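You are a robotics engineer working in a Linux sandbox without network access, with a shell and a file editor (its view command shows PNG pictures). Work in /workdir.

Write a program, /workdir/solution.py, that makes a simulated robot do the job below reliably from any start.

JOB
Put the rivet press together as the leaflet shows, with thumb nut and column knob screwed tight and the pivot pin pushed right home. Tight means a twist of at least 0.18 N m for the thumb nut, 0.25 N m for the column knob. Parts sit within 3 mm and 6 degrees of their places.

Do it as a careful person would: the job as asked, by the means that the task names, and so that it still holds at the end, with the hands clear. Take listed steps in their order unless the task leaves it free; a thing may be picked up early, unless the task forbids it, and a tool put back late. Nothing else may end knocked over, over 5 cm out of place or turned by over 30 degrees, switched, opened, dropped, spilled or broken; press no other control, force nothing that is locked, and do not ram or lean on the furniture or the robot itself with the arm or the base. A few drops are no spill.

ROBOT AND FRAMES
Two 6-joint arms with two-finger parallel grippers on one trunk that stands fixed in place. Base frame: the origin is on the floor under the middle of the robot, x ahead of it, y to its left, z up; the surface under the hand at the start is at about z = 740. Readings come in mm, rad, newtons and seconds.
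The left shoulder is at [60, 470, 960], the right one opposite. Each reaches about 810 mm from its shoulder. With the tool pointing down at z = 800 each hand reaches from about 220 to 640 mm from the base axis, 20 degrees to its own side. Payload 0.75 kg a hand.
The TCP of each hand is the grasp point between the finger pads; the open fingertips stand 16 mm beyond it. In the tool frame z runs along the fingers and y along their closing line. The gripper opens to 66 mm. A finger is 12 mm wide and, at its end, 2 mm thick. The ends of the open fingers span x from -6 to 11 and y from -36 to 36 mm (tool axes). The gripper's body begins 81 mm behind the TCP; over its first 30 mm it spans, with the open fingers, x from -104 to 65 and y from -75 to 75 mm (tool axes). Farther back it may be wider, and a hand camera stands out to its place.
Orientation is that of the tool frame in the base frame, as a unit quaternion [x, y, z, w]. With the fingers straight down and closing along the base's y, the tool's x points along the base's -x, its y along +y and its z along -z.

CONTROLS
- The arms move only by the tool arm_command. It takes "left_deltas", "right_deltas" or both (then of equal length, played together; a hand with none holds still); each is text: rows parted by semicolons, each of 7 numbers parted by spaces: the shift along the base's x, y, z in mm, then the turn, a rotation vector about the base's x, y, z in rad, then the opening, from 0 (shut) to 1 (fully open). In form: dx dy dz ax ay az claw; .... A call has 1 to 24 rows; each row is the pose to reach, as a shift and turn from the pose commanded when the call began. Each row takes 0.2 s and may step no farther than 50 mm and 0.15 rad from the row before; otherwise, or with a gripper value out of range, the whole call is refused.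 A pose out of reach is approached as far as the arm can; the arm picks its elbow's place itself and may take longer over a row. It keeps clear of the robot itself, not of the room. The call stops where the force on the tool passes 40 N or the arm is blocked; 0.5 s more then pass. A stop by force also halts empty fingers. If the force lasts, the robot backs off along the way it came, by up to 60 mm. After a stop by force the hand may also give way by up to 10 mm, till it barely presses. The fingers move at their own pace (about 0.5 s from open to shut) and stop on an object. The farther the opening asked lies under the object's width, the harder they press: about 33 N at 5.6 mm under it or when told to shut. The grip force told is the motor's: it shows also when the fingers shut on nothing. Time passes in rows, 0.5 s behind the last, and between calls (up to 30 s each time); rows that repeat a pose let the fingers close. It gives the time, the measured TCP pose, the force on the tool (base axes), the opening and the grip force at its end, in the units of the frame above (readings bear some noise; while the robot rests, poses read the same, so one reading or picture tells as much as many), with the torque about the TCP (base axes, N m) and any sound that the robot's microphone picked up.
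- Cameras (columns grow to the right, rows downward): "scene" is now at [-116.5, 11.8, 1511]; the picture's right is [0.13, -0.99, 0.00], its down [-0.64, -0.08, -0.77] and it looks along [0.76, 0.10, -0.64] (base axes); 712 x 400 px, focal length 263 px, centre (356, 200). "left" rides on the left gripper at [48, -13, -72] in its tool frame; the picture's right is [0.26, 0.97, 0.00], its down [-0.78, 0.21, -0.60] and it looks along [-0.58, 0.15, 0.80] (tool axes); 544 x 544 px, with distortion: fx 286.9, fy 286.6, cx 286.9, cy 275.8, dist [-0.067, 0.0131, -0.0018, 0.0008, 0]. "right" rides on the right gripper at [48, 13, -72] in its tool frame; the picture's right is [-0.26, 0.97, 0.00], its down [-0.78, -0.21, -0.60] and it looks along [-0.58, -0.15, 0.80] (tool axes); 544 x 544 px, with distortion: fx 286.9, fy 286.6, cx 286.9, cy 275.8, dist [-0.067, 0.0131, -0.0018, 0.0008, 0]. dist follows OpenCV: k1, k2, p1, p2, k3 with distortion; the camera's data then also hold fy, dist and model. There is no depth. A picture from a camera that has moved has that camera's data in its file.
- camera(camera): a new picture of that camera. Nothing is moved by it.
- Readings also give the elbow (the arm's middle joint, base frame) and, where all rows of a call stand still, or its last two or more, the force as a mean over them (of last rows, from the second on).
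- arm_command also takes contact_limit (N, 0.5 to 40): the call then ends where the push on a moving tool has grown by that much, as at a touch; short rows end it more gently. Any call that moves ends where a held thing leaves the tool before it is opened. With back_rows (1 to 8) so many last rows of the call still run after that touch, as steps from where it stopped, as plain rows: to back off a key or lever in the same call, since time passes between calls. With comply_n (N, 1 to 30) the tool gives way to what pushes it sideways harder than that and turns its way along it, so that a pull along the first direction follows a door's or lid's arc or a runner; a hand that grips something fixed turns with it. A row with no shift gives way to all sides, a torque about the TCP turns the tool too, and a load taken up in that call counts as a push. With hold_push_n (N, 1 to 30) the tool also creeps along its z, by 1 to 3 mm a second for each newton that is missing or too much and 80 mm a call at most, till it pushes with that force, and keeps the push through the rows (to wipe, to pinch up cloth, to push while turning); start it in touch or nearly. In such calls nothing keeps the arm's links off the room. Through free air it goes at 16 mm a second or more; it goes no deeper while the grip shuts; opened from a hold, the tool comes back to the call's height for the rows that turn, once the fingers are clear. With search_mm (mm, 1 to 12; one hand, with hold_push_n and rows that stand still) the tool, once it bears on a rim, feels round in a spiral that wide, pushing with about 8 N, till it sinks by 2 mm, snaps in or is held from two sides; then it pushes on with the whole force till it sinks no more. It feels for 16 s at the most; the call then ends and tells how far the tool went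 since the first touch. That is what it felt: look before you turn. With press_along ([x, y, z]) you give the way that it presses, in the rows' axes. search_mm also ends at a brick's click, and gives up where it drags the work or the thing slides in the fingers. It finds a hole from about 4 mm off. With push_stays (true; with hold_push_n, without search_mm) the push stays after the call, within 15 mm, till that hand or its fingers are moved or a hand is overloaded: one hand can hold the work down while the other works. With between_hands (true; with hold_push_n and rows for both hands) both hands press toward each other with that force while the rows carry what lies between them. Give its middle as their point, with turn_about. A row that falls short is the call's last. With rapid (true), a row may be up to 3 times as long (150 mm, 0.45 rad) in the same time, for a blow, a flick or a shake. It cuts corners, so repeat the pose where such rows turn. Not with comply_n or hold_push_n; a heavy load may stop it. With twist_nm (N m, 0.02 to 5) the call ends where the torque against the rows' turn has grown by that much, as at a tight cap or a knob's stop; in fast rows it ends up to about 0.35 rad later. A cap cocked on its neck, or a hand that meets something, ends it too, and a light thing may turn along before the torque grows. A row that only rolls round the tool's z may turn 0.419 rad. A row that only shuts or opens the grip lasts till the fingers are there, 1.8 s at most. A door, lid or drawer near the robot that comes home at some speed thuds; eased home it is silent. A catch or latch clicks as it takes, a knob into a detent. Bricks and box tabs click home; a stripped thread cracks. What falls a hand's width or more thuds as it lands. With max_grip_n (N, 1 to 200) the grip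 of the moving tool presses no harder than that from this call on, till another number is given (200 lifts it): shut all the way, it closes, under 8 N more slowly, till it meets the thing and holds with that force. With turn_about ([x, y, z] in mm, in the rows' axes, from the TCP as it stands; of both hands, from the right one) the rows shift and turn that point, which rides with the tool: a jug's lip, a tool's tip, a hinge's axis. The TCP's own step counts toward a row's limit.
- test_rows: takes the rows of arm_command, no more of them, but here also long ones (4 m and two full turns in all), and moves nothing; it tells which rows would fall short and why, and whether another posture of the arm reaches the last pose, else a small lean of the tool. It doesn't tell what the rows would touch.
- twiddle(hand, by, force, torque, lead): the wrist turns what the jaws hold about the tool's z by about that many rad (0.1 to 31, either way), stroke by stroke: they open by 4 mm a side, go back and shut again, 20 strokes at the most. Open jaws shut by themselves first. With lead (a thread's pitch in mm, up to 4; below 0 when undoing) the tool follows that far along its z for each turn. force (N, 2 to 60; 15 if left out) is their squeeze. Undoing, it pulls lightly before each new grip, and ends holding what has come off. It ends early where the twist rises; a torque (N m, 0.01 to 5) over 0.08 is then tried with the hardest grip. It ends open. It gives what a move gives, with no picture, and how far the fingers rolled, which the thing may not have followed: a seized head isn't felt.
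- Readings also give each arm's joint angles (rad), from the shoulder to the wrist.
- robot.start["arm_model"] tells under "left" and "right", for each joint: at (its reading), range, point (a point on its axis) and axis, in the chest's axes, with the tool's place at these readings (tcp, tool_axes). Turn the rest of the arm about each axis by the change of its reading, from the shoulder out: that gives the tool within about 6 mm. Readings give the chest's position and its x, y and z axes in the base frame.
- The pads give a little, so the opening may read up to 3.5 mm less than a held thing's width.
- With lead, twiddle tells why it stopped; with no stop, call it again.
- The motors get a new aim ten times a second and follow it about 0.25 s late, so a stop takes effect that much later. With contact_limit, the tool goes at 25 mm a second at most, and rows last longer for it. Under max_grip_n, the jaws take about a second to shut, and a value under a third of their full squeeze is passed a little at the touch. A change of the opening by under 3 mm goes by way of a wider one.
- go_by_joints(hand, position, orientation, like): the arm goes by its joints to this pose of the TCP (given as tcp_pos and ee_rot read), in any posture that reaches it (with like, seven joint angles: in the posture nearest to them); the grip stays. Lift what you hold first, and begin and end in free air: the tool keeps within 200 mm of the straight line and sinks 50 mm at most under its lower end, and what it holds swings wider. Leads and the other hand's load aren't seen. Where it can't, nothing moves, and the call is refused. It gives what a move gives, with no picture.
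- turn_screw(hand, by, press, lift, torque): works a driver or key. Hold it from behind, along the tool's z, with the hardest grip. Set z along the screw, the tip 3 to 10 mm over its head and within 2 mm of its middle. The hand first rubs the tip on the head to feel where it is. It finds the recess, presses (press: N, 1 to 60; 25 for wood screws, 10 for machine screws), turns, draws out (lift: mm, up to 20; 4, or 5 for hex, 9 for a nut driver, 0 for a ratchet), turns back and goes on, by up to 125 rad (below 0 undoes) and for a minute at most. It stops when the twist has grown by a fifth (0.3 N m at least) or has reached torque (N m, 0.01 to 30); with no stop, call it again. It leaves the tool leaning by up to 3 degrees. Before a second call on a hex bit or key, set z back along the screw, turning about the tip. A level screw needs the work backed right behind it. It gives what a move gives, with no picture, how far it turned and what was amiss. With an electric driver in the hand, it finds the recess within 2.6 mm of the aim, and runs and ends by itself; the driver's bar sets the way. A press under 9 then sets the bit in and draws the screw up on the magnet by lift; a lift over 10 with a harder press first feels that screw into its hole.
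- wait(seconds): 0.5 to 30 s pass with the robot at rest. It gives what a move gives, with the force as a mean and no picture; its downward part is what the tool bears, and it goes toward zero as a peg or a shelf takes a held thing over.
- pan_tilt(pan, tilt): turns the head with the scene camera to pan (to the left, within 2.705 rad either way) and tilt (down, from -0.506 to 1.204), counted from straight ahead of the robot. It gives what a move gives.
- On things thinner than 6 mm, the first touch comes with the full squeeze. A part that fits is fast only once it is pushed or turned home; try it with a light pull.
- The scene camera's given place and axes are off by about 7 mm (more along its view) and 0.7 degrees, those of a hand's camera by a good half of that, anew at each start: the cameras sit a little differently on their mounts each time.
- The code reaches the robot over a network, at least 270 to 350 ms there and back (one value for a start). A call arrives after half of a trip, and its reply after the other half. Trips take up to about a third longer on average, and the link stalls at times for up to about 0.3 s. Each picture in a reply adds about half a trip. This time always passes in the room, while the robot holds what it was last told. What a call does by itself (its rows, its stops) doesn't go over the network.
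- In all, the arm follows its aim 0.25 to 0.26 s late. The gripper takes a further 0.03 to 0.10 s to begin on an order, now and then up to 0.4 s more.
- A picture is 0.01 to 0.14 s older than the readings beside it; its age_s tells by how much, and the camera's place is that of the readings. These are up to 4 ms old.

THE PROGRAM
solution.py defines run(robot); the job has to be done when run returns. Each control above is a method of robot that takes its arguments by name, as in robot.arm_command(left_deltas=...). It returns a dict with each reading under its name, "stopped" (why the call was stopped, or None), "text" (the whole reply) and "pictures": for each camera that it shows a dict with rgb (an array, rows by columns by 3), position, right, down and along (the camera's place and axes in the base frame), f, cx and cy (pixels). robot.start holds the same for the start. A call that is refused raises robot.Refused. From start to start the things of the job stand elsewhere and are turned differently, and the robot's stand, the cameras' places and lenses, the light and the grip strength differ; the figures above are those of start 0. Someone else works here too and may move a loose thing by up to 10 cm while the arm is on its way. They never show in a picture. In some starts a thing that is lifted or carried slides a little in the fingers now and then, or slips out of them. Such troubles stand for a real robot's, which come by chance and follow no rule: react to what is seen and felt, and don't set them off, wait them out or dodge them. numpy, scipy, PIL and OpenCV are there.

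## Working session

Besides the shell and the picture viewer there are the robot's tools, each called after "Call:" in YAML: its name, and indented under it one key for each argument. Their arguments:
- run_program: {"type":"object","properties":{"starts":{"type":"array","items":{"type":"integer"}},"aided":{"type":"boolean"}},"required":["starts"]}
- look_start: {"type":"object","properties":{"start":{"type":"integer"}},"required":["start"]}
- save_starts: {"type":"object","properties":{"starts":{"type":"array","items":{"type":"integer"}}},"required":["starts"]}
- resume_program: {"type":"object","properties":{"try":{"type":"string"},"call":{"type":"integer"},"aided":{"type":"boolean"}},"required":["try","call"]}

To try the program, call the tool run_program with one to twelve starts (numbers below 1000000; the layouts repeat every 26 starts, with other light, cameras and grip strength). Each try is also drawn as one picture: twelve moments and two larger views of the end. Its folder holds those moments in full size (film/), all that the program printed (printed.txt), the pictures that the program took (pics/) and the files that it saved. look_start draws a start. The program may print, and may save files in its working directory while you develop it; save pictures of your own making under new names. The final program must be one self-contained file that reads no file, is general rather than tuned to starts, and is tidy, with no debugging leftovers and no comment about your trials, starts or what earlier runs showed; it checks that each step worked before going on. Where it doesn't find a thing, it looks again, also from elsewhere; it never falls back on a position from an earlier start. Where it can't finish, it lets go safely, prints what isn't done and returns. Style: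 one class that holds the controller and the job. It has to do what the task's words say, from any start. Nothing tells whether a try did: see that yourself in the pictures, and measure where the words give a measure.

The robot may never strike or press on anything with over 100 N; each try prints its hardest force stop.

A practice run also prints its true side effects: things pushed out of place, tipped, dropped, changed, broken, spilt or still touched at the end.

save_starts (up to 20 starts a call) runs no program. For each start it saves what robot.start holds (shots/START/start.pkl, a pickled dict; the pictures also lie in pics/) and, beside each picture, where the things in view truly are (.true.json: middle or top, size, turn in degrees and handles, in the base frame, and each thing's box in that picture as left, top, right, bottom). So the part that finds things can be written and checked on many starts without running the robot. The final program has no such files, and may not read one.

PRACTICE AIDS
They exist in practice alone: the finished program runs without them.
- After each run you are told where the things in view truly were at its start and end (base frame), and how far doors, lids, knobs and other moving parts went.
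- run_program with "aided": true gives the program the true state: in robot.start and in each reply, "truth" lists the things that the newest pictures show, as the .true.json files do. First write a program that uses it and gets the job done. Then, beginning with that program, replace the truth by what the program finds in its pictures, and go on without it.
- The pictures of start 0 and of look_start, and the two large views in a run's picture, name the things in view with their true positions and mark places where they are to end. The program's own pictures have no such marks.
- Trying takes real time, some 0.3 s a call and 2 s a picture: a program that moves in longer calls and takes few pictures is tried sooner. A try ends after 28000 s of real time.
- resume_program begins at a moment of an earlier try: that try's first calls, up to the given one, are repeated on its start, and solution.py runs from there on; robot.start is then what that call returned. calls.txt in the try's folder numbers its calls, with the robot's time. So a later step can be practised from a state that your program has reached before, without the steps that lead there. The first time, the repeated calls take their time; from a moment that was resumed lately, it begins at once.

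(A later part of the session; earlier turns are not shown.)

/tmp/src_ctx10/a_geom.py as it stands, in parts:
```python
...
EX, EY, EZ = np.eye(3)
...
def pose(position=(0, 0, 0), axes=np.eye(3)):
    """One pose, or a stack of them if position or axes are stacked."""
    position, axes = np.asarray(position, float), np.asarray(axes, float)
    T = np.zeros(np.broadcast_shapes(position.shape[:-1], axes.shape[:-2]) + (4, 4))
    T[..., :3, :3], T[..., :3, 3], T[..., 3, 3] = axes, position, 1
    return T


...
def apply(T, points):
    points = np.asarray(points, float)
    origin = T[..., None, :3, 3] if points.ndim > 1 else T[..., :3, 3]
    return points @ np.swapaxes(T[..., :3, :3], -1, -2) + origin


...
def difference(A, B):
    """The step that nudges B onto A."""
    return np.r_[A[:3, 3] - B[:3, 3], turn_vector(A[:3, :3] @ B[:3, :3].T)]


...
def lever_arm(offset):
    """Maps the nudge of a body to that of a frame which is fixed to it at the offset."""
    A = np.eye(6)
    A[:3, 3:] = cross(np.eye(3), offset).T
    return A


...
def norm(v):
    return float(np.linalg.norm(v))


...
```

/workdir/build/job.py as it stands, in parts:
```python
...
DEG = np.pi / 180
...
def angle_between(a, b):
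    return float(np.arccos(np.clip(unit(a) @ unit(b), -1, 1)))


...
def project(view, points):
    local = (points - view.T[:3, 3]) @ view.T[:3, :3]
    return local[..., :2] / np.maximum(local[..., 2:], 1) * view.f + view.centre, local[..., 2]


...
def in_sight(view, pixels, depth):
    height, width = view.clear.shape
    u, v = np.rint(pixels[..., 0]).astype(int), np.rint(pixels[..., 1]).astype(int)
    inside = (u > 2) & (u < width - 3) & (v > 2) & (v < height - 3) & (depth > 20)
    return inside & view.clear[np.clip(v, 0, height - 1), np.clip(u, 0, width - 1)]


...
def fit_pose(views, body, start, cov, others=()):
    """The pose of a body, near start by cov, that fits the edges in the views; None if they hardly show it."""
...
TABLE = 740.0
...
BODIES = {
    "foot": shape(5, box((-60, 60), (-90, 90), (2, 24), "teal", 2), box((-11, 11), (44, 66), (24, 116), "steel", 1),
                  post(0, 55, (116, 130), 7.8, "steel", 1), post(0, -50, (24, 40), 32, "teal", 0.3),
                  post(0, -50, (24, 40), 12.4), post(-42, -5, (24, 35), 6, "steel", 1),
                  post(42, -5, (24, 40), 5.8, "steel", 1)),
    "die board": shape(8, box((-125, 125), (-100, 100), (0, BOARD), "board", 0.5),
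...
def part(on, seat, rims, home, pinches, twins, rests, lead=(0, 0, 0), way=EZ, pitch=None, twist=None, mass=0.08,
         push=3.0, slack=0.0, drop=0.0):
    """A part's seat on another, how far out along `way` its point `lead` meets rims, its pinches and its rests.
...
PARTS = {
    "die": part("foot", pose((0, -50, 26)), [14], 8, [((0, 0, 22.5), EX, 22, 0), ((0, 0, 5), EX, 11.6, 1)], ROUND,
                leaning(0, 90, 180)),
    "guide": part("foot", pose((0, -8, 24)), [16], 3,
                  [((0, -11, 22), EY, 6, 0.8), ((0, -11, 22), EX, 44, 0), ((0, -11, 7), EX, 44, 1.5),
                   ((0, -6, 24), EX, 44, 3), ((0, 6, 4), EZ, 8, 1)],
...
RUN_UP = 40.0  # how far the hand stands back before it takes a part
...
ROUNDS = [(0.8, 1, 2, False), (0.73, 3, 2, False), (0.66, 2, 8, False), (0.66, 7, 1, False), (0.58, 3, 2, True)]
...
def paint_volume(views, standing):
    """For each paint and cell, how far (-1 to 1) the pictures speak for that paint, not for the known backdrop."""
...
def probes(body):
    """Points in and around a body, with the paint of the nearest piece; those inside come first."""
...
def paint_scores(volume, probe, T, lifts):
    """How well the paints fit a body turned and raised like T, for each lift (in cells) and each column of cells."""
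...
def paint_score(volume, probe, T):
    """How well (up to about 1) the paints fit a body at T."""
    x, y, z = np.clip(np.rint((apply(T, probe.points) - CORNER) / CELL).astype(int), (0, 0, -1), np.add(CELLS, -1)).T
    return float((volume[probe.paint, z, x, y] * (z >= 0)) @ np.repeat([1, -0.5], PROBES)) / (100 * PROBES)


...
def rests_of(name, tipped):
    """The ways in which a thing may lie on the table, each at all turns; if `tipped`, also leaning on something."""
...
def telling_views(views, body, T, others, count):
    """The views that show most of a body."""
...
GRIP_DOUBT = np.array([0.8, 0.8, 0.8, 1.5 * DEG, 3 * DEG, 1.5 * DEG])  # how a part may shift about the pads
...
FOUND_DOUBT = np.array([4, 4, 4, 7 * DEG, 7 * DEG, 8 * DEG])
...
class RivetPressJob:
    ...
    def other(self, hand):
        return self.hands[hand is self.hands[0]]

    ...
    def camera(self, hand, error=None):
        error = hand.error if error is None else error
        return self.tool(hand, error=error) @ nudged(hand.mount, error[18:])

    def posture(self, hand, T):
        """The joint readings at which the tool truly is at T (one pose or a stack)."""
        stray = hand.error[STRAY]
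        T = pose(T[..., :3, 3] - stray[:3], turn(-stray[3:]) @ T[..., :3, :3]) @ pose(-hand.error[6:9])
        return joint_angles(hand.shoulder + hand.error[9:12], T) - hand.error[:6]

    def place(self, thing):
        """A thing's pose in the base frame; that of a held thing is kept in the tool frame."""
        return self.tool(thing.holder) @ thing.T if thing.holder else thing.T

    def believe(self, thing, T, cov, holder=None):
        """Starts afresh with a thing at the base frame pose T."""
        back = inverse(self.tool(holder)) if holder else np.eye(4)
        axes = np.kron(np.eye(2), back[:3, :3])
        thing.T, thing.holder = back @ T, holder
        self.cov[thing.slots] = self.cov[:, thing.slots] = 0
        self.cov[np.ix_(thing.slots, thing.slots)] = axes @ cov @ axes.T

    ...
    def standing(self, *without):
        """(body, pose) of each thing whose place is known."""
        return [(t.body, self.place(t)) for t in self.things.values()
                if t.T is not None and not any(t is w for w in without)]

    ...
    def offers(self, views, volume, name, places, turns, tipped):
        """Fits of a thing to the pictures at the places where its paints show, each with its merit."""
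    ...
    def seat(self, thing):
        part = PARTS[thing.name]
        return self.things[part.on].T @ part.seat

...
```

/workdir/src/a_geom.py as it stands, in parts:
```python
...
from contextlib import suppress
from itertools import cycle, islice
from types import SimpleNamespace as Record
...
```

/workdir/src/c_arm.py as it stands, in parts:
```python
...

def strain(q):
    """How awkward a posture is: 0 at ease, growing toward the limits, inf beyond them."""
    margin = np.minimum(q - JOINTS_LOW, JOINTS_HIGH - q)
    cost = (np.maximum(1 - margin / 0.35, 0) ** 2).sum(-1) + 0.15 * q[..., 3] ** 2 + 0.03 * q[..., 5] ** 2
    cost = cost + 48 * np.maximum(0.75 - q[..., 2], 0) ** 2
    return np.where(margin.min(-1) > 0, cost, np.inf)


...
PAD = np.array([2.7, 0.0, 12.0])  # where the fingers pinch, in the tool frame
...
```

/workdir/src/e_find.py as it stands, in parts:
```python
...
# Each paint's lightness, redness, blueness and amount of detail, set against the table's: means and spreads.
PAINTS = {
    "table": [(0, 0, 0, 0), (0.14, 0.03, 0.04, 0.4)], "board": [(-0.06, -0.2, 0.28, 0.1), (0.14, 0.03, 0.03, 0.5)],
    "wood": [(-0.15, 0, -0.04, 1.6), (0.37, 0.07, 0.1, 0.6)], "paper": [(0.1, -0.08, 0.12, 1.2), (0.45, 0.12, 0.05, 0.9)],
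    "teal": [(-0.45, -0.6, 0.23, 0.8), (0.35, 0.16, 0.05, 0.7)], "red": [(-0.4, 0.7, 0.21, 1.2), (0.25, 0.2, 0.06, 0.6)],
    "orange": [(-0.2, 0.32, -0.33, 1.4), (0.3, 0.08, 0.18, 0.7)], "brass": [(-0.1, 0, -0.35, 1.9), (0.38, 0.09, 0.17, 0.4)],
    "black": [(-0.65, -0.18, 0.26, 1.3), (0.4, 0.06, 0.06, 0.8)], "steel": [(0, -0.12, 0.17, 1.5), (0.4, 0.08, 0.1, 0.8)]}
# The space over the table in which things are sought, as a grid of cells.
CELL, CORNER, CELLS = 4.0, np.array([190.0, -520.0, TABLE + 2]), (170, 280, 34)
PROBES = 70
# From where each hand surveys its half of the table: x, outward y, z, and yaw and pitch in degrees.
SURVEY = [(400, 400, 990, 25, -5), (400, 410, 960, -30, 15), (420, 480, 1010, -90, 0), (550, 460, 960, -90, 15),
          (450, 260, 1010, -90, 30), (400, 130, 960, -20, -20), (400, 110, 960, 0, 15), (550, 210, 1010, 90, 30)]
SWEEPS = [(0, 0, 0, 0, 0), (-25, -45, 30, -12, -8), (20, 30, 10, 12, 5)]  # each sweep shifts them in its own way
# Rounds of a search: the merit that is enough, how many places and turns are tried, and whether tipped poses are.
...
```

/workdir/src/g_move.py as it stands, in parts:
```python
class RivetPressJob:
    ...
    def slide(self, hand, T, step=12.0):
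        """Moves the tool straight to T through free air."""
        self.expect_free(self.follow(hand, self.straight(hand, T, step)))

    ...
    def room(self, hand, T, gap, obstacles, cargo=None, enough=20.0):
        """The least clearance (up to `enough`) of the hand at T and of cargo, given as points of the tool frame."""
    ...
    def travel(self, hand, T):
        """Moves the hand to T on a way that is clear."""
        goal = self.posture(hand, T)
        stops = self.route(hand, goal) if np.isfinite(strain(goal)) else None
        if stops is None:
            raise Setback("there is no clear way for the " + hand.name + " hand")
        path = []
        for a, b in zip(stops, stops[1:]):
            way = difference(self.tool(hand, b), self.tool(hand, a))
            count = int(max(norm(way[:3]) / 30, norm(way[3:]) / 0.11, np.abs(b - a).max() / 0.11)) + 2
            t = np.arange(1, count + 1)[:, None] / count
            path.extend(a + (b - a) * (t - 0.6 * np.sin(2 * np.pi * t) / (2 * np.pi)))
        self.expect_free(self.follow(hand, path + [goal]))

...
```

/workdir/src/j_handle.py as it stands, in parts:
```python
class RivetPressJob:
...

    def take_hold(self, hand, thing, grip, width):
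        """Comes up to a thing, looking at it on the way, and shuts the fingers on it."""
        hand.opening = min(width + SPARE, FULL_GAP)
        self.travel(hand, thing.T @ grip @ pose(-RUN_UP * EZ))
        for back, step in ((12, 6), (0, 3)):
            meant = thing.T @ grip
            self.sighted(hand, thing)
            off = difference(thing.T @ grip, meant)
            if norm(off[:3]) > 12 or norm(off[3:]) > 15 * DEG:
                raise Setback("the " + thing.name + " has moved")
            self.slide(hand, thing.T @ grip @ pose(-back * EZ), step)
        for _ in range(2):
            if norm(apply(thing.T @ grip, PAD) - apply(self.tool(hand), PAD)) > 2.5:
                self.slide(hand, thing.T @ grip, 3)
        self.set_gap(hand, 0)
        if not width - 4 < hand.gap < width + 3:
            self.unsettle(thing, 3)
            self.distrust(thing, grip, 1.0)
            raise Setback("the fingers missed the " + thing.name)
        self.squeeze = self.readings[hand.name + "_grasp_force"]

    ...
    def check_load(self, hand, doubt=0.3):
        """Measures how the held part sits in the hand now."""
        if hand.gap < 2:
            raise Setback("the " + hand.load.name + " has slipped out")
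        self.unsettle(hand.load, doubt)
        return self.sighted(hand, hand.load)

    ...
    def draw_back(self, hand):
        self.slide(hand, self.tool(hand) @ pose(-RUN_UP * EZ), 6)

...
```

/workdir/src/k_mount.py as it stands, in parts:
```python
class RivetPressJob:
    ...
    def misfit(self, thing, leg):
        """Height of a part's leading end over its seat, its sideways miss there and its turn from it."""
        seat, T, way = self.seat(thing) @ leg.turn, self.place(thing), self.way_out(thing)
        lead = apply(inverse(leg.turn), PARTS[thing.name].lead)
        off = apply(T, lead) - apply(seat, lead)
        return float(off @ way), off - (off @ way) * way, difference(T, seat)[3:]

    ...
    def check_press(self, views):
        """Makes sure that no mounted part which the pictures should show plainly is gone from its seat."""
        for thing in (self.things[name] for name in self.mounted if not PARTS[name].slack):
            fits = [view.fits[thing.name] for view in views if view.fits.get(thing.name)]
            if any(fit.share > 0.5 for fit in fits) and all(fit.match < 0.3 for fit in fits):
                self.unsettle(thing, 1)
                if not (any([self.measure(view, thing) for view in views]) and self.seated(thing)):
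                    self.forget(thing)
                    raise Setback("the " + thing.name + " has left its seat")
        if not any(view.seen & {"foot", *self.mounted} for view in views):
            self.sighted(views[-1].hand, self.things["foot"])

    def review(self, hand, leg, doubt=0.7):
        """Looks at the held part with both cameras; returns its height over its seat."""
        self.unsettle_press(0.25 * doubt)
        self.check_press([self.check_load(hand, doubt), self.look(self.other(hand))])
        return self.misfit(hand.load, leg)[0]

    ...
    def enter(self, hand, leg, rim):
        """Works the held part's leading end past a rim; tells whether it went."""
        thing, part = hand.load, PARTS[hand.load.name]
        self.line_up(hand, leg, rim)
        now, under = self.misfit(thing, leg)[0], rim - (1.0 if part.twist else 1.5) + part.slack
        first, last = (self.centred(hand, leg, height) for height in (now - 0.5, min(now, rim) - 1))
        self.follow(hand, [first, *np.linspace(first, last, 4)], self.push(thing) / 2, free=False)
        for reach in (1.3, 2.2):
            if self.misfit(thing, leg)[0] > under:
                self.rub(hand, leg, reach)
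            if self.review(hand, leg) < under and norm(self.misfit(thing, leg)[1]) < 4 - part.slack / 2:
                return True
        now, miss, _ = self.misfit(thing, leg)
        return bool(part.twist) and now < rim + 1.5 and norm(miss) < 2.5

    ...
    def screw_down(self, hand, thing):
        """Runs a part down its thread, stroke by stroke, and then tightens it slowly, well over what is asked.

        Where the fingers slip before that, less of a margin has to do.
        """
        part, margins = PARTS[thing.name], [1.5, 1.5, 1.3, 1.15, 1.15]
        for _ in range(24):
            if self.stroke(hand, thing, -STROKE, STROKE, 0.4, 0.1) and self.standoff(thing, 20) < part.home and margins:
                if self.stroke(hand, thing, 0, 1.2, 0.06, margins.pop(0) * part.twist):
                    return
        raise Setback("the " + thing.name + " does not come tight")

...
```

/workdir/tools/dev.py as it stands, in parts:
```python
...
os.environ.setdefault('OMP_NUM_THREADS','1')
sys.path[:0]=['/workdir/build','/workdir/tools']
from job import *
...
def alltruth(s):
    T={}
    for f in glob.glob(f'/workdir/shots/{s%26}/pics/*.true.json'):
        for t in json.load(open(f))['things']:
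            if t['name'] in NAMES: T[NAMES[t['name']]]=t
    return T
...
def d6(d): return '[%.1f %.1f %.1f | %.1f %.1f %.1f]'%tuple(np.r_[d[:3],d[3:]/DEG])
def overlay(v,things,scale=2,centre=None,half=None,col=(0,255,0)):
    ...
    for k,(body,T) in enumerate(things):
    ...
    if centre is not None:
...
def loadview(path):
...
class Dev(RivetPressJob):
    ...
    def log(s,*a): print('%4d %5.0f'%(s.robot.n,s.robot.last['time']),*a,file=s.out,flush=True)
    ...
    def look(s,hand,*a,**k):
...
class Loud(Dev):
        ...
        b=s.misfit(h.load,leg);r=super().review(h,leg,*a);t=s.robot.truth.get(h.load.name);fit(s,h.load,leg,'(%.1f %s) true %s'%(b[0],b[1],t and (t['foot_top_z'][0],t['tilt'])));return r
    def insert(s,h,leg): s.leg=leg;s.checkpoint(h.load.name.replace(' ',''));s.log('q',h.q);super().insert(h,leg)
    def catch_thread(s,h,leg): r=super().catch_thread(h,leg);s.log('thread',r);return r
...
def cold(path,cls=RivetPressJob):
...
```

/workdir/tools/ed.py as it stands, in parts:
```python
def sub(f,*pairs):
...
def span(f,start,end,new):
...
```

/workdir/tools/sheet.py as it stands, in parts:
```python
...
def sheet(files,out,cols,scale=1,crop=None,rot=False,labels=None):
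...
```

```bash
cd /workdir; awk '/PICK ram/,/SEATED ram/' runs/046_start64/out.txt | grep -v "look\|take over" | cut -c1-190 | head -60
```

```text
  57   148 PICK ram r w24 ->(320,-300) up0 tilt0 [419.0, -81.0] z[740.0, 830.0] y148.0 t0
  66   167 gap 23.8 inhand [0.8 -0.5 0.6 | -0.1 -0.7 -0.0] F [ 0.3 -0.2 -4.7]
  76   183 PUT ram [-0.7 0.8 0.2 | 0.2 0.0 -0.0] [324.0, -298.0] z[740.0, 830.0] y139.0 t0
  76   183 DRAG right [504.  -20.9] [427.  -56.3] tilt 30
  83   200   pulled [-22.4 -10.3  11.8] F [25.   8.   0.7] lag [4.4 -2.6 1.4 | 0.1 -0.7 -0.2] gap 31.1
  87   205 DRAGGED off [3.9 -2.8 -0.2 | -0.2 -0.1 0.8] squeeze 32.9 mis 30.82 [484.0, -52.0] z[740.0, 870.0] y-81.0 t0
  87   205 cpu way 4s
  87   205 WAY from (431-60j) cost 2.4 ['r(346,-79,-79)', 'r(346,-79,-79)', 'r(274,-123,-71)', 'r(273,-124,-71)'] []
  87   205 DRAG right [431.  -59.6] [346.4 -78.6] tilt 10
  94   223   pulled [-24.5  -5.5  11.9] F [24.7 -0.9 -3.9] lag [5.9 -3.3 2.7 | -0.4 -0.9 -0.1] gap 31.8
  98   228 DRAGGED off [2.6 -1.9 -0.3 | -0.2 0.1 1.0] squeeze 33.1 mis 7.82 [402.0, -71.0] z[740.0, 870.0] y-78.0 t0
  98   228 cpu way 4s
  98   228 WAY from (349-81j) cost 1.2 ['r(273,-127,-70)', 'r(273,-127,-70)', 'r(273,-127,-70)', 'r(273,-127,-70)'] []
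  98   228 DRAG right [349.3 -81.3] [ 273.  -127.1] tilt 0
 105   245   pulled [-21.4 -12.9  11.8] F [20.8  9.6 -7.7] lag [2.7 -1.8 3.1 | -0.2 -0.4 1.4] gap 30.8
 109   250 DRAGGED off [2.7 -2.5 -0.2 | -0.3 0.0 1.4] squeeze 32.7 mis 0.01 [327.0, -112.0] z[740.0, 870.0] y-69.0 t0
 109   250 SURVEY []
 145   334 FOUND 
 145   334 CHECKPOINT survey145 call 145
 145   334 PLAN die 4.7 ['l w22 ->(276,-130) up0 tilt30']
 145   334 PICK die l w22 ->(276,-130) up0 tilt30 [601.0, 90.0] z[740.0, 768.0] y-19.0 t0
 153   353 gap 20.4 inhand [0.8 1.2 0.4 | 0.6 -0.8 -0.0] F [-1.5  0.1 -3.7]
 157   370 watch from [  56.1 -173.1  103.7]
 157   370 CHECKPOINT die call 157
 157   370 q [-1.2  0.8  1.2  0.   0.6 -0. ]
 159   370     (22.1 [ 0.9  0.7 -0. ]) true (789.0, 1) h 23.3 miss [-1.6  0.7  0. ] turn [-0.5  0.3 -0. ] F [ 0.3 -1.5  0.4] gap 20.4
 163   374     (16.6 [-0.8  1.1  0. ]) true (782.0, 2) h 16.6 miss [-1.3  1.4  0. ] turn [-0.4  0.7  0.3] F [-0.6  2.1  0.8] gap 20.4
 164   378     pre-rub h 12.9 miss [ 0.2 -0.2 -0. ] turn [-0.8  0.2  0.4] F [-0.2 -0.6  0.4] gap 20.4
 165   383     rubbed h 9.2 miss [-0.1  0.1  0. ] turn [-0.7  0.1  0.2] F [ 0.8 -3.1  1. ] gap 20.4
 167   383     (9.2 [-0.1  0.1  0. ]) true (775.0, 2) h 9.0 miss [-0.  -0.4  0. ] turn [-1.9 -0.2  0.2] F [ 0.8 -3.1  1. ] gap 20.4
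 167   383 enter 14 True
 171   388     (1.4 [ 0.2 -0.8 -0. ]) true (768.0, 0) h 1.8 miss [ 0.  -0.5  0. ] turn [-0.1 -0.1 -0.4] F [ 0.4 -0.9  9.7] gap 20.4
 171   388 feed True
 176   395 SEATED die [-0.2 -0.6 -0.4 | -0.5 0.4 89.9] [281.0, -130.0] z[766.0, 794.0] y-29.0 t0
 176   395 CHECKPOINT die_done call 176
 176   395 PLAN guide 5.1 ['l w6 ->(315,-114) up0 tilt30']
 176   395 PICK guide l w6 ->(315,-114) up0 tilt30 [380.0, 162.0] z[740.0, 772.0] y5.0 t0
 185   417 gap 4.8 inhand [-0.1 0.1 -1.1 | 0.4 -0.4 -0.3] F [-1.5  1.6 -4. ]
 190   437 watch from [146.5 -65.1  49.8]
 190   437 CHECKPOINT guide call 190
 190   437 q [-1.2  0.8  1.1 -0.   0.6  0. ]
 192   437     (23.5 [ 0.2  0.2 -0. ]) true (785.0, 1) h 21.9 miss [-0.4 -0.6  0. ] turn [ 1.   0.9 -0.2] F [-1.3  2.1  0. ] gap 4.8
 197   443     (21.5 [ 0.6 -1.1 -0. ]) true (786.0, 0) h 21.8 miss [ 0.7 -1.2  0. ] turn [ 0.1  0.2 -0. ] F [-0.5  3.7 -0.2] gap 4.8
 198   446     pre-rub h 20.2 miss [-0.9 -2.7  0. ] turn [-0.3  0.3 -0.4] F [ 0.  -0.9  1.4] gap 4.8
 199   452     rubbed h 19.5 miss [-0.1 -1.1  0. ] turn [ 0.2  0.2 -0.1] F [ 1.4 -2.9 -1.2] gap 4.8
 201   452     (19.5 [-0.1 -1.1  0. ]) true (783.0, 0) h 19.1 miss [-0.1 -1.2  0. ] turn [ 0.2  0.4 -0.1] F [ 1.4 -2.9 -1.2] gap 4.8
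 201   452     pre-rub h 19.1 miss [-0.1 -1.2  0. ] turn [ 0.2  0.4 -0.1] F [ 1.4 -2.9 -1.2] gap 4.8
 202   459     rubbed h 19.0 miss [-0.5 -0.7  0. ] turn [0.1 0.7 0.3] F [ 0.4 -2.4 -0.6] gap 4.8
 204   459     (19.0 [-0.5 -0.7  0. ]) true (783.0, 1) h 19.0 miss [-0.6 -0.7  0. ] turn [0.2 0.7 0.3] F [ 0.4 -2.4 -0.6] gap 4.8
 204   459 enter 16 False
 207   462     (30.2 [ 0.9 -3.3  0. ]) true (795.0, 1) h 32.2 miss [ 0.7 -3.6  0. ] turn [-0.7  0.3  0.3] F [-0.4 -0.1 -3.7] gap 4.8
 212   468     (20.5 [-0.1 -0.5  0. ]) true (782.0, 0) h 18.4 miss [ 0.1 -0.2  0. ] turn [0.2 0.3 0. ] F [-1.3  3.2 -0.1] gap 4.8
 215   471     (13.8 [-0.1  0.5 -0. ]) true (777.0, 0) h 13.5 miss [ 0.1  0.5 -0. ] turn [ 0.6 -0.   0. ] F [-0.8  2.3  1.6] gap 4.8
 215   471 enter 16 True
 219   476     (0.4 [-0.6  0.4 -0. ]) true (764.0, 0) h 0.2 miss [-0.7  0.2  0. ] turn [ 0.4 -0.6 -0.5] F [-0.7  2.   4.1] gap 4.8
 219   476 feed True
 224   482 SEATED guide [-0.4 0.0 0.4 | 0.2 0.4 -0.4] [319.0, -115.0] z[764.0, 796.0] y-69.0 t0
 224   482 CHECKPOINT guide_done call 224
 224   482 PLAN thumb nut 5.7 ['l w26 ->(320,0) up0 tilt10', 'r w26 ->(333,-152) up0 tilt0']
 224   482 PICK thumb nut l w26 ->(320,0) up0 tilt10 [512.0, 109.0] z[749.0, 785.0] y-139.0 t0
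```

```bash
cd /workdir; for s in 64 67; do awk '/PLAN ram/,/SEATED ram/' runs/046_start$s/out.txt | grep -v "look\|take over\|pre-rub" | cut -c1-150 | sed 's/F \[.*//' | head -42; echo; done
```

```text
 528  1137 PLAN ram 3.6 ['r w24 ->(276,-129) up0 tilt0']
 528  1137 PICK ram r w24 ->(276,-129) up0 tilt0 [324.0, -298.0] z[740.0, 830.0] y139.0 t0
 540  1172 gap 24.1 inhand [-0.2 0.1 -0.2 | -0.4 0.2 -0.0] 
 543  1186 watch from [ 65.8 199.7  24.7]
 543  1186 CHECKPOINT ram call 543
 543  1186 q [ 1.   0.2  1.6 -0.   1.4  0.7]
 545  1186     (86.0 [-0.4 -0.5 -0. ]) true (893.0, 1) h 86.2 miss [-1.5 -0.7 -0. ] turn [-0.8  0.2 -0.4] 
 549  1191     (82.1 [1.3 2.9 0. ]) true (889.0, 1) h 82.0 miss [1.6 3.  0. ] turn [-0.3 -0.4 -0.2] 
 552  1195     (75.4 [-0.2 -0.1 -0. ]) true (882.0, 1) h 75.0 miss [-0.1 -0.3 -0. ] turn [-1.6  0.2 -0.2] 
 552  1195 enter 77 True
 554  1195     (75.0 [-0.1 -0.3 -0. ]) true (881.0, 1) h 74.5 miss [-1.5 -1.  -0. ] turn [-1.9  1.2 -0.1] 
 559  1203     (53.5 [0.7 0.4 0. ]) true (861.0, 1) h 53.5 miss [0.6 1.9 0. ] turn [0.1 0.1 0. ] 
 561  1212     rubbed h 46.9 miss [-1.9 -0.2 -0. ] turn [-0.8  0.9  0. ] 
 563  1212     (46.9 [-1.9 -0.2 -0. ]) true (855.0, 1) h 46.9 miss [-5.3 -1.  -0. ] turn [-1.1  3.4 -0.4] 
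 565  1212     (46.9 [-5.3 -1.  -0. ]) true (854.0, 1) h 46.8 miss [-6.2 -1.5 -0. ] turn [-1.3  4.  -0.5] 
 565  1212 enter 51 False
 568  1219     (88.1 [-6.7 -1.3 -0. ]) true (897.0, 1) h 89.0 miss [-7.5 -0.4 -0. ] turn [-1.3  4.9 -0.6] 
 573  1226     (79.5 [-1.7  0.8 -0. ]) true (886.0, 4) h 79.3 miss [-1.4  0.5 -0. ] turn [-1.   0.9 -0.2] 
 575  1235     rubbed h 74.6 miss [-1.9 -2.4 -0. ] turn [-1.9  1.1 -0.1] 
 577  1235     (74.6 [-1.9 -2.4 -0. ]) true (881.0, 4) h 73.9 miss [-1.7 -1.6 -0. ] turn [-1.5  1.1 -0.1] 
 577  1235 enter 77 True
 579  1235     (73.9 [-1.7 -1.6 -0. ]) true (881.0, 4) h 73.7 miss [-1.7 -1.6 -0. ] turn [-1.4  1.1 -0.1] 
 584  1244     (53.9 [0.3 1.1 0. ]) true (861.0, 4) h 53.8 miss [-0.1  1.   0. ] turn [-0.3  0.1  0.1] 
 586  1253     rubbed h 50.4 miss [ 0.1 -0.9 -0. ] turn [-1.1  0.2  0.2] 
 588  1253     (50.4 [ 0.1 -0.9 -0. ]) true (858.0, 4) h 50.8 miss [-1.4 -0.6 -0. ] turn [-1.4  1.  -0.2] 
 589  1260     rubbed h 50.6 miss [ 0.  -1.2 -0. ] turn [-1.4  0.8 -0.4] 
 591  1260     (50.6 [ 0.  -1.2 -0. ]) true (858.0, 3) h 50.9 miss [-0.  -0.7 -0. ] turn [-1.6  0.7 -1.1] 
 591  1260 enter 51 False
 594  1265     (87.1 [-0.6 -2.8 -0. ]) true (895.0, 3) h 87.3 miss [-4.3 -2.3 -0. ] turn [-2.1  3.3 -1.3] 
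 599  1272     (80.1 [-0.8 -0.7 -0. ]) true (887.0, 6) h 80.1 miss [-1.4 -0.9 -0. ] turn [-1.  1.  0.] 
 601  1281     rubbed h 72.7 miss [-3.  -2.2 -0. ] turn [-1.9  1.7  0.1] 
 603  1281     (72.7 [-3.  -2.2 -0. ]) true (879.0, 6) h 72.5 miss [ 2.  -2.5 -0. ] turn [-2.  -1.4  0.1] 
 603  1281 enter 77 True
 605  1281     (72.5 [ 2.  -2.5 -0. ]) true (879.0, 6) h 72.5 miss [ 2.6 -2.6 -0. ] turn [-2.2 -1.8 -0.2] 
 610  1289     (54.4 [0.3 0.8 0. ]) true (862.0, 4) h 54.5 miss [1.3 0.9 0. ] turn [-0.4 -0.9 -0.2] 
 612  1299     rubbed h 45.4 miss [-3.8 -2.4 -0. ] turn [-1.8  0.6  0.2] 
 614  1299     (45.4 [-3.8 -2.4 -0. ]) true (853.0, 2) h 45.4 miss [-4.7 -2.6 -0. ] turn [-2.   1.1  0.1] 
 616  1299     (45.4 [-4.7 -2.6 -0. ]) true (853.0, 2) h 45.3 miss [-4.7 -2.6  0. ] turn [-2.   1.1  0. ] 
 616  1299 enter 51 False
 619  1306     (89.5 [-6.2 -3.4  0. ]) true (898.0, 2) h 90.0 miss [-8.4 -1.9 -0. ] turn [-1.7  3.1  0.2] 
 624  1312     (79.2 [-0.3 -1.9 -0. ]) true (885.0, 4) h 78.4 miss [ 1.4 -2.8 -0. ] turn [-1.6 -0.2  0.2] 
 626  1321     rubbed h 76.7 miss [-1.2  1.3  0. ] turn [-0.9  0.5  0.7] 

 669  1569 PLAN ram 5.8 ['r w24 ->(280,137) up0 tilt50']
 669  1569 PICK ram r w24 ->(280,137) up0 tilt50 [552.0, -344.0] z[740.0, 830.0] y-83.0 t0
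 680  1596 gap 24.0 inhand [-0.8 0.7 0.5 | -0.1 0.4 0.0] 
 685  1615 watch from [ 79.8 140.4  52.5]
 685  1615 CHECKPOINT ram call 685
 685  1615 q [ 1.4  0.6  1.1 -0.8  1.  -1.8]
 687  1615     (86.5 [0.3 1.1 0. ]) true (893.0, 0) h 85.5 miss [-0.7  0.9  0. ] turn [ 0.2  0.  -0.1] 
 691  1620     (80.0 [0.1 1.  0. ]) true (887.0, 1) h 80.0 miss [-0.1  1.6  0. ] turn [ 0.4  0.2 -0.9] 
 694  1624     (72.5 [-1.1  2.4  0. ]) true (881.0, 0) h 72.8 miss [-3.4 -0.1  0. ] turn [-1.5  2.4 -1. ] 
 694  1624 enter 77 True
 696  1624     (72.8 [-3.4 -0.1  0. ]) true (880.0, 0) h 72.5 miss [-3.4 -0.5  0. ] turn [-1.6  2.4 -0.9] 
 701  1631     (55.1 [-0.1 -0.8 -0. ]) true (862.0, 2) h 54.9 miss [ 0.3 -0.  -0. ] turn [ 0.4 -0.5 -0.5] 
 703  1640     rubbed h 51.6 miss [-0.1  1.1  0. ] turn [ 0.8  0.1 -1.3] 
 705  1640     (51.6 [-0.1  1.1  0. ]) true (859.0, 3) h 51.4 miss [-1.   0.7  0. ] turn [ 0.5  0.7 -1. ] 
 706  1648     rubbed h 50.2 miss [1.2 1.8 0. ] turn [ 0.6 -0.  -1. ] 
 708  1648     (50.2 [1.2 1.8 0. ]) true (858.0, 2) h 51.2 miss [0.6 0.7 0. ] turn [ 0.3  0.7 -0.8] 
 708  1648 enter 51 False
 711  1652     (85.1 [2.1 2.  0. ]) true (893.0, 2) h 85.7 miss [4.2 3.8 0. ] turn [ 1.3 -1.2 -1.2] 
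 716  1658     (78.7 [ 0.2 -0.8 -0. ]) true (886.0, 0) h 78.4 miss [-0.6 -1.8 -0. ] turn [-0.8  0.8 -1.5] 
 718  1667     rubbed h 75.9 miss [-0.  -0.5 -0. ] turn [-0.2  1.1 -2.2] 
 720  1667     (75.9 [-0.  -0.5 -0. ]) true (884.0, 1) h 75.7 miss [-1.5 -1.8 -0. ] turn [-1.2  2.  -2.1] 
 721  1674     rubbed h 66.2 miss [-0.9  0.7  0. ] turn [-1.   2.  -2.6] 
 723  1674     (66.2 [-0.9  0.7  0. ]) true (873.0, 1) h 65.7 miss [-1.2  1.   0. ] turn [-0.6  2.3 -2.5] 
 723  1674 enter 77 True
 725  1674     (65.7 [-1.2  1.   0. ]) true (873.0, 1) h 65.2 miss [-1.5  0.4  0. ] turn [-0.9  2.5 -2.5] 
 730  1682     (50.5 [0.1 0.8 0. ]) true (859.0, 3) h 50.9 miss [1.4 1.5 0. ] turn [ 0.4 -0.7 -0.8] 
 733  1686     (45.7 [-0.9 -3.  -0. ]) true (853.0, 2) h 45.4 miss [-1.1 -3.9  0. ] turn [-1.   0.2 -1.6] 
 735  1686     (45.4 [-1.1 -3.9  0. ]) true (852.0, 2) h 44.7 miss [-1.6 -4.3  0. ] turn [-1.   0.5 -1.6] 
 735  1686 enter 51 False
 738  1692     (86.1 [ 0.  -5.2  0. ]) true (896.0, 2) h 87.6 miss [-0.4 -5.1 -0. ] turn [-1.9  0.6 -1.9] 
 743  1698     (77.2 [ 0.3 -1.2 -0. ]) true (884.0, 3) h 76.5 miss [-0.5 -2.2 -0. ] turn [-1.2  0.9 -1.3] 
 746  1701     (68.2 [-0.7 -0.8 -0. ]) true (876.0, 3) h 68.2 miss [-0.2 -0.4 -0. ] turn [-0.9  0.6 -1. ] 
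 746  1701 enter 77 True
 748  1701     (68.2 [-0.2 -0.4 -0. ]) true (876.0, 3) h 68.3 miss [-0.1  0.2 -0. ] turn [-0.7  0.6 -1. ] 
 753  1709     (55.5 [0.2 1.5 0. ]) true (864.0, 3) h 56.4 miss [-0.5  1.5 -0. ] turn [ 0.3  0.  -0. ] 
 755  1718     rubbed h 47.2 miss [-0.5 -2.2 -0. ] turn [-0.4  0.1 -0.9] 
 757  1718     (47.2 [-0.5 -2.2 -0. ]) true (855.0, 1) h 46.9 miss [-0.9 -4.4  0. ] turn [-1.6  0.6 -1. ] 
 759  1718     (46.9 [-0.9 -4.4  0. ]) true (855.0, 1) h 47.0 miss [-2.  -5.9  0. ] turn [-2.4  1.4 -1.3] 
 759  1718 enter 51 False
 762  1724     (88.6 [ 0.1 -5.8  0. ]) true (897.0, 2) h 88.9 miss [-1.1 -5.3  0. ] turn [-1.9  1.9 -1.1] 
 767  1730     (81.0 [-0.2  1.7 -0. ]) true (887.0, 5) h 80.2 miss [1.3 2.8 0. ] turn [ 1.  -1.2 -0.6] 
 770  1733     (72.1 [0.5 0.2 0. ]) true (880.0, 4) h 72.2 miss [-0.5 -0.2 -0. ] turn [ 0.2  0.1 -1.1] 
```

```bash
cd /workdir; rm -rf /tmp/src_ctx11; cp -r src /tmp/src_ctx11; cat > /tmp/e1.py <<'EOF'
import sys;sys.path[:0]=['/workdir/tools']
from ed import *
sub('src/e_find.py','np.array([190.0, -520.0, TABLE + 2]), (170, 280, 34)','np.array([190.0, -580.0, TABLE + 2]), (170, 315, 34)')
span('src/e_find.py','PAINTS = {','# The space over the table','''PAINTS = {
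    "table": [(0, 0, 0, 0), (0.14, 0.03, 0.04, 0.4)],
    "board": [(-0.06, -0.2, 0.28, 0.1), (0.14, 0.03, 0.03, 0.5)],
    "wood": [(-0.15, 0, -0.04, 1.6), (0.37, 0.07, 0.1, 0.6)],
    "paper": [(0.1, -0.08, 0.12, 1.2), (0.45, 0.12, 0.05, 0.9)],
    "teal": [(-0.45, -0.6, 0.23, 0.8), (0.35, 0.16, 0.05, 0.7)],
    "red": [(-0.4, 0.7, 0.21, 1.2), (0.25, 0.2, 0.06, 0.6)],
    "orange": [(-0.2, 0.32, -0.33, 1.4), (0.3, 0.08, 0.18, 0.7)],
    "brass": [(-0.1, 0, -0.35, 1.9), (0.38, 0.09, 0.17, 0.4)],
    "black": [(-0.65, -0.18, 0.26, 1.3), (0.4, 0.06, 0.06, 0.8)],
    "steel": [(0, -0.12, 0.17, 1.5), (0.4, 0.08, 0.1, 0.8)],
}
''')
sub('src/c_arm.py','def strain(q):','def strain(q, leeway=0.0):','np.where(margin.min(-1) > 0, cost, np.inf)','np.where(margin.min(-1) > -leeway, cost, np.inf)')
sub('src/g_move.py','if np.isfinite(strain(goal)) else None','if np.isfinite(strain(goal, 0.1)) else None')
sub('src/j_handle.py','''    def take_hold(self''','''    def backed(self, hand, T):
        """A pose behind T at which the open fingers are clear of what they straddle at T."""
        poses, obstacles = T @ pose(np.outer(RUN_UP + np.arange(0, 31, 10), -EZ)), self.obstacles(hand)
        return next((T for T in poses if np.isfinite(strain(self.posture(hand, T)))
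                     and self.room(hand, T, hand.opening, obstacles) >= 12), poses[0])

    def take_hold(self''',
'self.travel(hand, thing.T @ grip @ pose(-RUN_UP * EZ))','self.travel(hand, self.backed(hand, thing.T @ grip))',
'self.slide(hand, self.tool(hand) @ pose(-RUN_UP * EZ), 6)','self.slide(hand, self.backed(hand, self.tool(hand)), 6)')
sub('src/k_mount.py','''        """Makes sure that no mounted part which the pictures should show plainly is gone from its seat."""
        for thing in (self.things[name] for name in self.mounted if not PARTS[name].slack):
''','''        """Makes sure that no part put on since the last screwed one is gone, if the pictures should show it plainly."""
        loose = takewhile(lambda name: not PARTS[name].twist, self.mounted[::-1])
        for thing in [self.things[name] for name in loose if not PARTS[name].slack]:
''','''    def review(self''','''    def refit(self, views, thing):
        """Takes a held part to have slipped farther than was allowed for, if the pictures then fit clearly better."""
        T, tool = self.place(thing), self.tool(thing.holder)
        spread = lever_arm(T[:3, 3] - apply(tool, PAD)) @ np.kron(np.eye(2), tool[:3, :3]) * GRIP_DOUBT
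        for view in views:
            view.T = self.camera(view.hand)
        near, far = (fit_pose(views, thing.body, T, times ** 2 * spread @ spread.T, self.standing(thing))
                     for times in (0.3, 4))
        if near and far and far.match > near.match + 0.04:
            self.believe(thing, far.T, 4 * far.cov, thing.holder)

    def review(self''','''        self.check_press([self.check_load(hand, doubt), self.look(self.other(hand))])
        return self.misfit(hand.load, leg)[0]''','''        views = [self.check_load(hand, doubt), self.look(self.other(hand))]
        self.check_press(views)
        self.refit(views, hand.load)
        return self.misfit(hand.load, leg)[0]''',
'''        first, last = (self.centred''','''        leeway = 4 - part.slack / 2 if rim == part.depth else 10
        first, last = (self.centred''','norm(self.misfit(thing, leg)[1]) < 4 - part.slack / 2:','norm(self.misfit(thing, leg)[1]) < leeway:')
sub('src/a_geom.py','import cycle, islice','import cycle, islice, takewhile')
sub('src/l_drag.py','for _ in range(24):','for _ in range(40):')
sub('tools/dev.py','''    def insert(s,h,leg)''','''    def refit(s,views,th):
        T=s.place(th);super().refit(views,th);d=difference(s.place(th),T)
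        if norm(d)>1e-6: s.log('REFIT',th.name,d6(d))
    def insert(s,h,leg)''')
EOF
python3 /tmp/e1.py; python3 tools/build.py; python3 tools/lint.py | grep -v "unused local"; grep -E "SURVEY|FOUND|SETBACK" runs/046_start67/out.txt | cut -c1-200; ls runs/046_start67/cp_*
```

```text
2365 lines
unused {'ys', 'solid', 'zs'}
unknown attrs set() unused methods {'refined', 'weak', '__init__', 'nearness', 'worth', 'cost', 'sights_at', 'assemble'}
   2     5 SURVEY ['foot', 'die board', 'ram board', 'die', 'guide', 'thumb nut', 'spacer', 'head', 'knob', 'spring', 'ram', 'lever', 'pin']
  39    85 FOUND die:10 guide:8 thumb:9 space:7 head:7 knob:10 sprin:NONE ram:8 lever:8 pin:6
  73   189 FOUND sprin:NONE
 107   295 FOUND sprin:NONE
 107   295 SETBACK not to be found: spring @ ['advance', 'survey']
 107   295 SURVEY ['spring']
 143   401 FOUND sprin:NONE
 177   506 FOUND sprin:NONE
 211   612 FOUND sprin:9
 256   721 SURVEY []
 293   803 FOUND 
runs/046_start67/cp_die.pkl
runs/046_start67/cp_die_done.pkl
runs/046_start67/cp_guide.pkl
runs/046_start67/cp_guide_done.pkl
runs/046_start67/cp_head.pkl
runs/046_start67/cp_head_done.pkl
runs/046_start67/cp_knob.pkl
runs/046_start67/cp_knob_done.pkl
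runs/046_start67/cp_lever.pkl
runs/046_start67/cp_lever_done.pkl
runs/046_start67/cp_pin.pkl
runs/046_start67/cp_pin_done.pkl
runs/046_start67/cp_ram.pkl
runs/046_start67/cp_ram_done.pkl
runs/046_start67/cp_sb107.pkl
runs/046_start67/cp_spacer.pkl
runs/046_start67/cp_spacer_done.pkl
runs/046_start67/cp_spring.pkl
runs/046_start67/cp_spring_done.pkl
runs/046_start67/cp_survey211.pkl
runs/046_start67/cp_survey293.pkl
runs/046_start67/cp_thumbnut.pkl
runs/046_start67/cp_thumbnut_done.pkl
```

```bash
cd /workdir; cat /tmp/z1.py; python3 - <<'EOF'
import sys;sys.path[:0]=['/workdir/tools']
from dev import *
T=alltruth(67)
for k in T: print(k,T[k]['centre'],T[k]['yaw'],T[k]['tilt'])
j=cold('046_start67/cp_survey211.pkl');print(j.things['spring'].T.round(2))
EOF
ls runs/046_start67/views | head -20 | tr '\n' ' '
```

```text
import sys;sys.path[:0]=['/workdir/tools']
from dev import *
run,thing,x,y,z,half,scale,cols=sys.argv[1:9];ims=[];labs=[]
for n in sys.argv[9:]:
    v=loadview(glob.glob(f'/workdir/runs/{run}*/views/{int(n):04d}.pkl')[0]);th=v.d['things']
    v.rgb=(255*(v.rgb/255.)**.65).astype(np.uint8)
    ims.append(overlay(v,[(BODIES[k],T) for k,T in th.items()],float(scale),apply(th[thing.replace('_',' ')],(float(x),float(y),float(z))),int(half)));labs.append(n+v.d['hand'][0])
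sheet(ims,'/workdir/v/a.png',int(cols),labels=labs)
foot [566.0, 66.0, 805.0] -115.0 0
die [549.0, 514.0, 754.0] -158.0 0
guide [593.0, 208.0, 765.0] 158.0 0
spacer [476.0, 316.0, 781.0] 100.0 0
head [520.0, -89.0, 793.0] -99.0 0
spring [698.0, -222.0, 753.0] -91.0 0
ram [552.0, -344.0, 785.0] -83.0 0
lever [543.0, -245.0, 785.0] -90.0 0
pin [478.0, -159.0, 765.0] 159.0 90
thumb nut [545.0, 389.0, 767.0] -163.0 0
knob [675.0, 363.0, 755.0] 170.0 0
die board [543.0, 330.0, 750.0] -90.0 0
[[   1.    -0.    -0.   705.3]
 [   0.     1.     0.  -216.1]
 [   0.    -0.     1.   740.9]
 [   0.     0.     0.     1. ]]
0005.pkl 0007.pkl 0009.pkl 0011.pkl 0013.pkl 0015.pkl 0017.pkl 0019.pkl 0023.pkl 0025.pkl 0027.pkl 0029.pkl 0031.pkl 0033.pkl 0035.pkl 0037.pkl 0041.pkl 0043.pkl 0045.pkl 0047.pkl 
```

```bash
cd /workdir; cat > /tmp/z2.py <<'EOF'
import sys;sys.path[:0]=['/workdir/tools']
from dev import *
run,x,y,z,half,scale,cols=sys.argv[1:8];ims=[];labs=[];P=np.array([float(x),float(y),float(z)])
for n in sys.argv[8:]:
    try: v=loadview(glob.glob(f'/workdir/runs/{run}*/views/{int(n):04d}.pkl')[0])
    except IndexError: continue
    th=v.d['things'];u,d=project(v,P[None])
    if not in_sight(v,u,d)[0]: print(n,'out',end='; ');continue
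    ims.append(overlay(v,[(BODIES[k],T) for k,T in th.items()],float(scale),P,int(half)));labs.append(n+v.d['hand'][0]+' %.0f'%norm(P-v.T[:3,3]))
sheet(ims,'/workdir/v/a.png',int(cols),labels=labs)
EOF
python3 /tmp/z2.py 046_start67 705 -216 753 35 3 6 $(seq 5 2 37) $(seq 41 2 71) $(seq 75 2 105)
```

```text
5 out; 7 out; 11 out; 13 out; 15 out; 17 out; 19 out; 23 out; 27 out; 31 out; 33 out; 37 out; 41 out; 45 out; 49 out; 53 out; 55 out; 75 out; 77 out; 81 out; 83 out; 85 out; 87 out; 89 out; 93 out; 105 out; 
```

View /workdir/v/a.png

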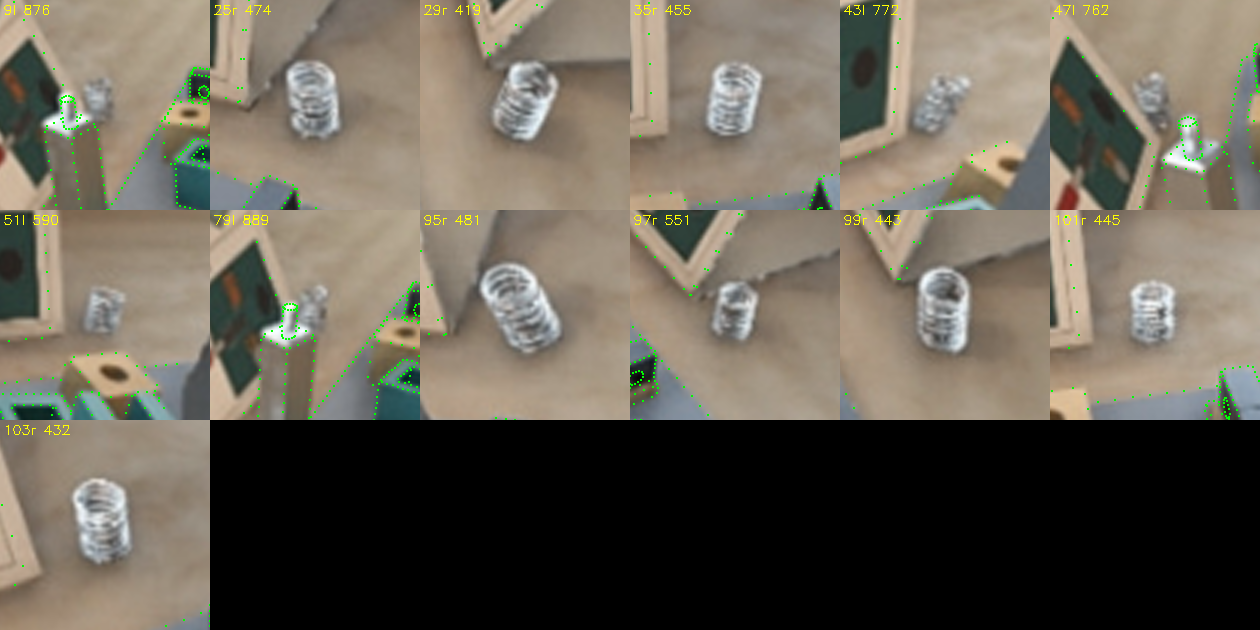

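```bash
cd /workdir; cat > /tmp/s1.py <<'EOF'
import sys;sys.path[:0]=['/workdir/tools']
from dev import *
j=cold('046_start67/cp_sb107.pkl')
V=[]
for f in sorted(glob.glob('runs/046_start67/views/*.pkl')):
    n=int(f[-8:-4])
    if int(sys.argv[1])<=n<=int(sys.argv[2]):
        v=loadview(f);v.hand=j.hands[v.d['hand']=='right'];v.n=n;V.append(v)
for k,T in V[0].d['things'].items(): j.things[k].T=T
j.things['spring'].T=None
vol=paint_volume(V,j.standing())
for r in ROUNDS[:4]:
    for f in sorted(j.offers(V,vol,'spring',*r[1:]),key=lambda f:-f.merit)[:4]: print(r[0],f.T[:3,3],'tilt %.0f merit %.2f match %.2f share %.2f'%(angle_between(f.T[:3,2],EZ)/DEG,f.merit,f.match,f.share))
b=BODIES['spring'];T=pose((705.3,-216.1,740.9));o=j.standing()
tv=telling_views(V,b,T,o,4);print([v.n for v in tv])
f=fit_pose(tv,b,T,np.diag(FOUND_DOUBT**2),o);print(f.T[:3,3],f.match,f.share,paint_score(vol,probes(b),f.T))
for v in tv: print(v.n,fit_pose([v],b,f.T,np.diag((FOUND_DOUBT/20)**2),o).match,fit_pose([v],b,f.T,np.diag((FOUND_DOUBT)**2),o).match,fit_pose([v],b,f.T,np.diag((FOUND_DOUBT)**2),o).step[:3])
EOF
python3 /tmp/s1.py 0 38; python3 /tmp/s1.py 74 106
```

```text
0.8 [450.  311.  746.6] tilt 94 merit 0.35 match 0.27 share 0.74
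0.8 [449.6 327.  742.1] tilt 7 merit 0.30 match 0.21 share 0.90
0.73 [550.6 527.1 742.3] tilt 10 merit 0.64 match 0.60 share 0.83
0.73 [542.7 385.1 775.9] tilt 83 merit 0.44 match 0.37 share 0.81
0.73 [533.5 402.1 780.9] tilt 83 merit 0.42 match 0.36 share 0.90
0.73 [544.1 398.2 766.3] tilt 8 merit 0.36 match 0.30 share 0.79
0.66 [440.9 327.8 756.4] tilt 75 merit 0.50 match 0.43 share 0.83
0.66 [559.6 397.9 777. ] tilt 93 merit 0.50 match 0.44 share 0.81
0.66 [550.5 409.  774.7] tilt 87 merit 0.46 match 0.40 share 0.78
0.66 [542.7 385.1 775.9] tilt 83 merit 0.44 match 0.37 share 0.81
0.66 [550.6 527.1 742.3] tilt 10 merit 0.64 match 0.60 share 0.83
0.66 [ 481.1 -169.1  742.3] tilt 13 merit 0.52 match 0.49 share 0.59
0.66 [514.7 660.5 750.3] tilt 94 merit 0.49 match 0.38 share 1.00
0.66 [542.7 385.1 775.9] tilt 83 merit 0.44 match 0.37 share 0.81
[29, 35, 25, 9]
[ 705.  -216.5  741.6] 0.6828991652707024 1.0 0.4675
29 0.7462685373511322 0.75866312512433 [-1.5 -2.7  2.3]
35 0.8047714752630288 0.8116853857349915 [-2.2  1.4  2. ]
25 0.7529258096671512 0.7464857756488226 [-2.4 -1.1  1.6]
9 0.43118831073927477 0.402309372028094 [1.  0.3 1.1]
0.8 [516.2 658.9 751.4] tilt 106 merit 0.60 match 0.45 share 1.00
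0.73 [550.9 524.  744. ] tilt 6 merit 0.66 match 0.62 share 0.79
0.73 [516.2 658.9 751.4] tilt 106 merit 0.60 match 0.45 share 1.00
0.73 [441.1 329.4 756.6] tilt 73 merit 0.45 match 0.38 share 0.78
0.73 [465.1 314.5 754.8] tilt 89 merit 0.41 match 0.32 share 0.81
0.66 [516.2 658.9 751.4] tilt 106 merit 0.60 match 0.45 share 1.00
0.66 [515.1 660.1 750. ] tilt 89 merit 0.60 match 0.44 share 1.00
0.66 [441.1 329.4 756.6] tilt 73 merit 0.45 match 0.38 share 0.78
0.66 [536.5 645.1 748.9] tilt 76 merit 0.43 match 0.28 share 1.00
0.66 [550.9 524.  744. ] tilt 6 merit 0.66 match 0.62 share 0.79
0.66 [516.2 658.9 751.4] tilt 106 merit 0.60 match 0.45 share 1.00
0.66 [549.9 400.3 765.3] tilt 22 merit 0.43 match 0.38 share 0.78
0.66 [465.1 314.5 754.8] tilt 89 merit 0.41 match 0.32 share 0.81
[103, 99, 101, 95]
[ 704.9 -216.1  740.9] 0.7766978806515269 1.0 0.5478571428571428
103 0.7780792472990089 0.7941242307885954 [-2.   1.   1.2]
99 0.8103434165553183 0.8239383773236671 [-1.1 -3.2  2.8]
101 0.774993227265323 0.7796151625400368 [-1.6 -0.   0.3]
95 0.7739920237079924 0.7921007151922259 [-2.  -1.3  2.1]
```

```bash
cd /workdir; cat > /tmp/s2.py <<'EOF'
exec(open('/tmp/s1.py').read().split('for r in ROUNDS')[0])
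body=BODIES['spring'];probe=probes(body);rests=rests_of('spring',False)
maps=[np.array([paint_scores(vol,probe,T,7).max(0) for T in turns]) for turns in rests]
best=np.max([s.max(0) for s in maps],0);raw=best.copy()
reach=int((body.radius+25)/CELL)
best-=cv2.dilate(best,cv2.circle(np.zeros((2*reach+1,)*2,np.uint8),(reach,reach),reach,1))//2
x,y=np.rint((np.array([705,-216])-CORNER[:2])/CELL).astype(int)
print('true',raw[x-2:x+3,y-2:y+3].max(),best[x-2:x+3,y-2:y+3].max())
im=np.hstack([np.clip(a/25,0,255).astype(np.uint8)[::-1,::-1] for a in(raw,best)]);cv2.imwrite('v/a.png',cv2.resize(im,None,fx=2.2,fy=2.2,interpolation=0))
for _ in range(16):
    x,y=np.unravel_index(best.argmax(),best.shape);print(CORNER[:2]+CELL*np.array([x,y]),raw[x,y],best[x,y],end='; ')
    best[max(x-9,0):x+10,max(y-9,0):y+10]=-9999
print([h.table_tint for h in j.hands])
EOF
python3 /tmp/s2.py 0 38
```

```text
true 3632 1978
[446. 312.] 3701 2497; [546. 396.] 1611 2438; [554. 528.] 1941 2226; [ 486. -168.] 3433 2208; [ 574. -128.] 3035 2191; [738. 240.] 3086 2187; [522. 644.] 3458 2085; [ 654. -288.] 3574 1994; [ 374. -536.] 3763 1979; [ 702. -220.] 3616 1978; [ 766. -444.] 3587 1973; [682. 348.] 3471 1966; [ 266. -536.] 3591 1934; [550. 208.] 2744 1934; [446. -76.] 2615 1923; [682.  80.] 3009 1920; [array([ 5.1,  0.2, -0.3,  1.2], dtype=float32), array([ 5.1,  0.2, -0.2,  1.1], dtype=float32)]
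```

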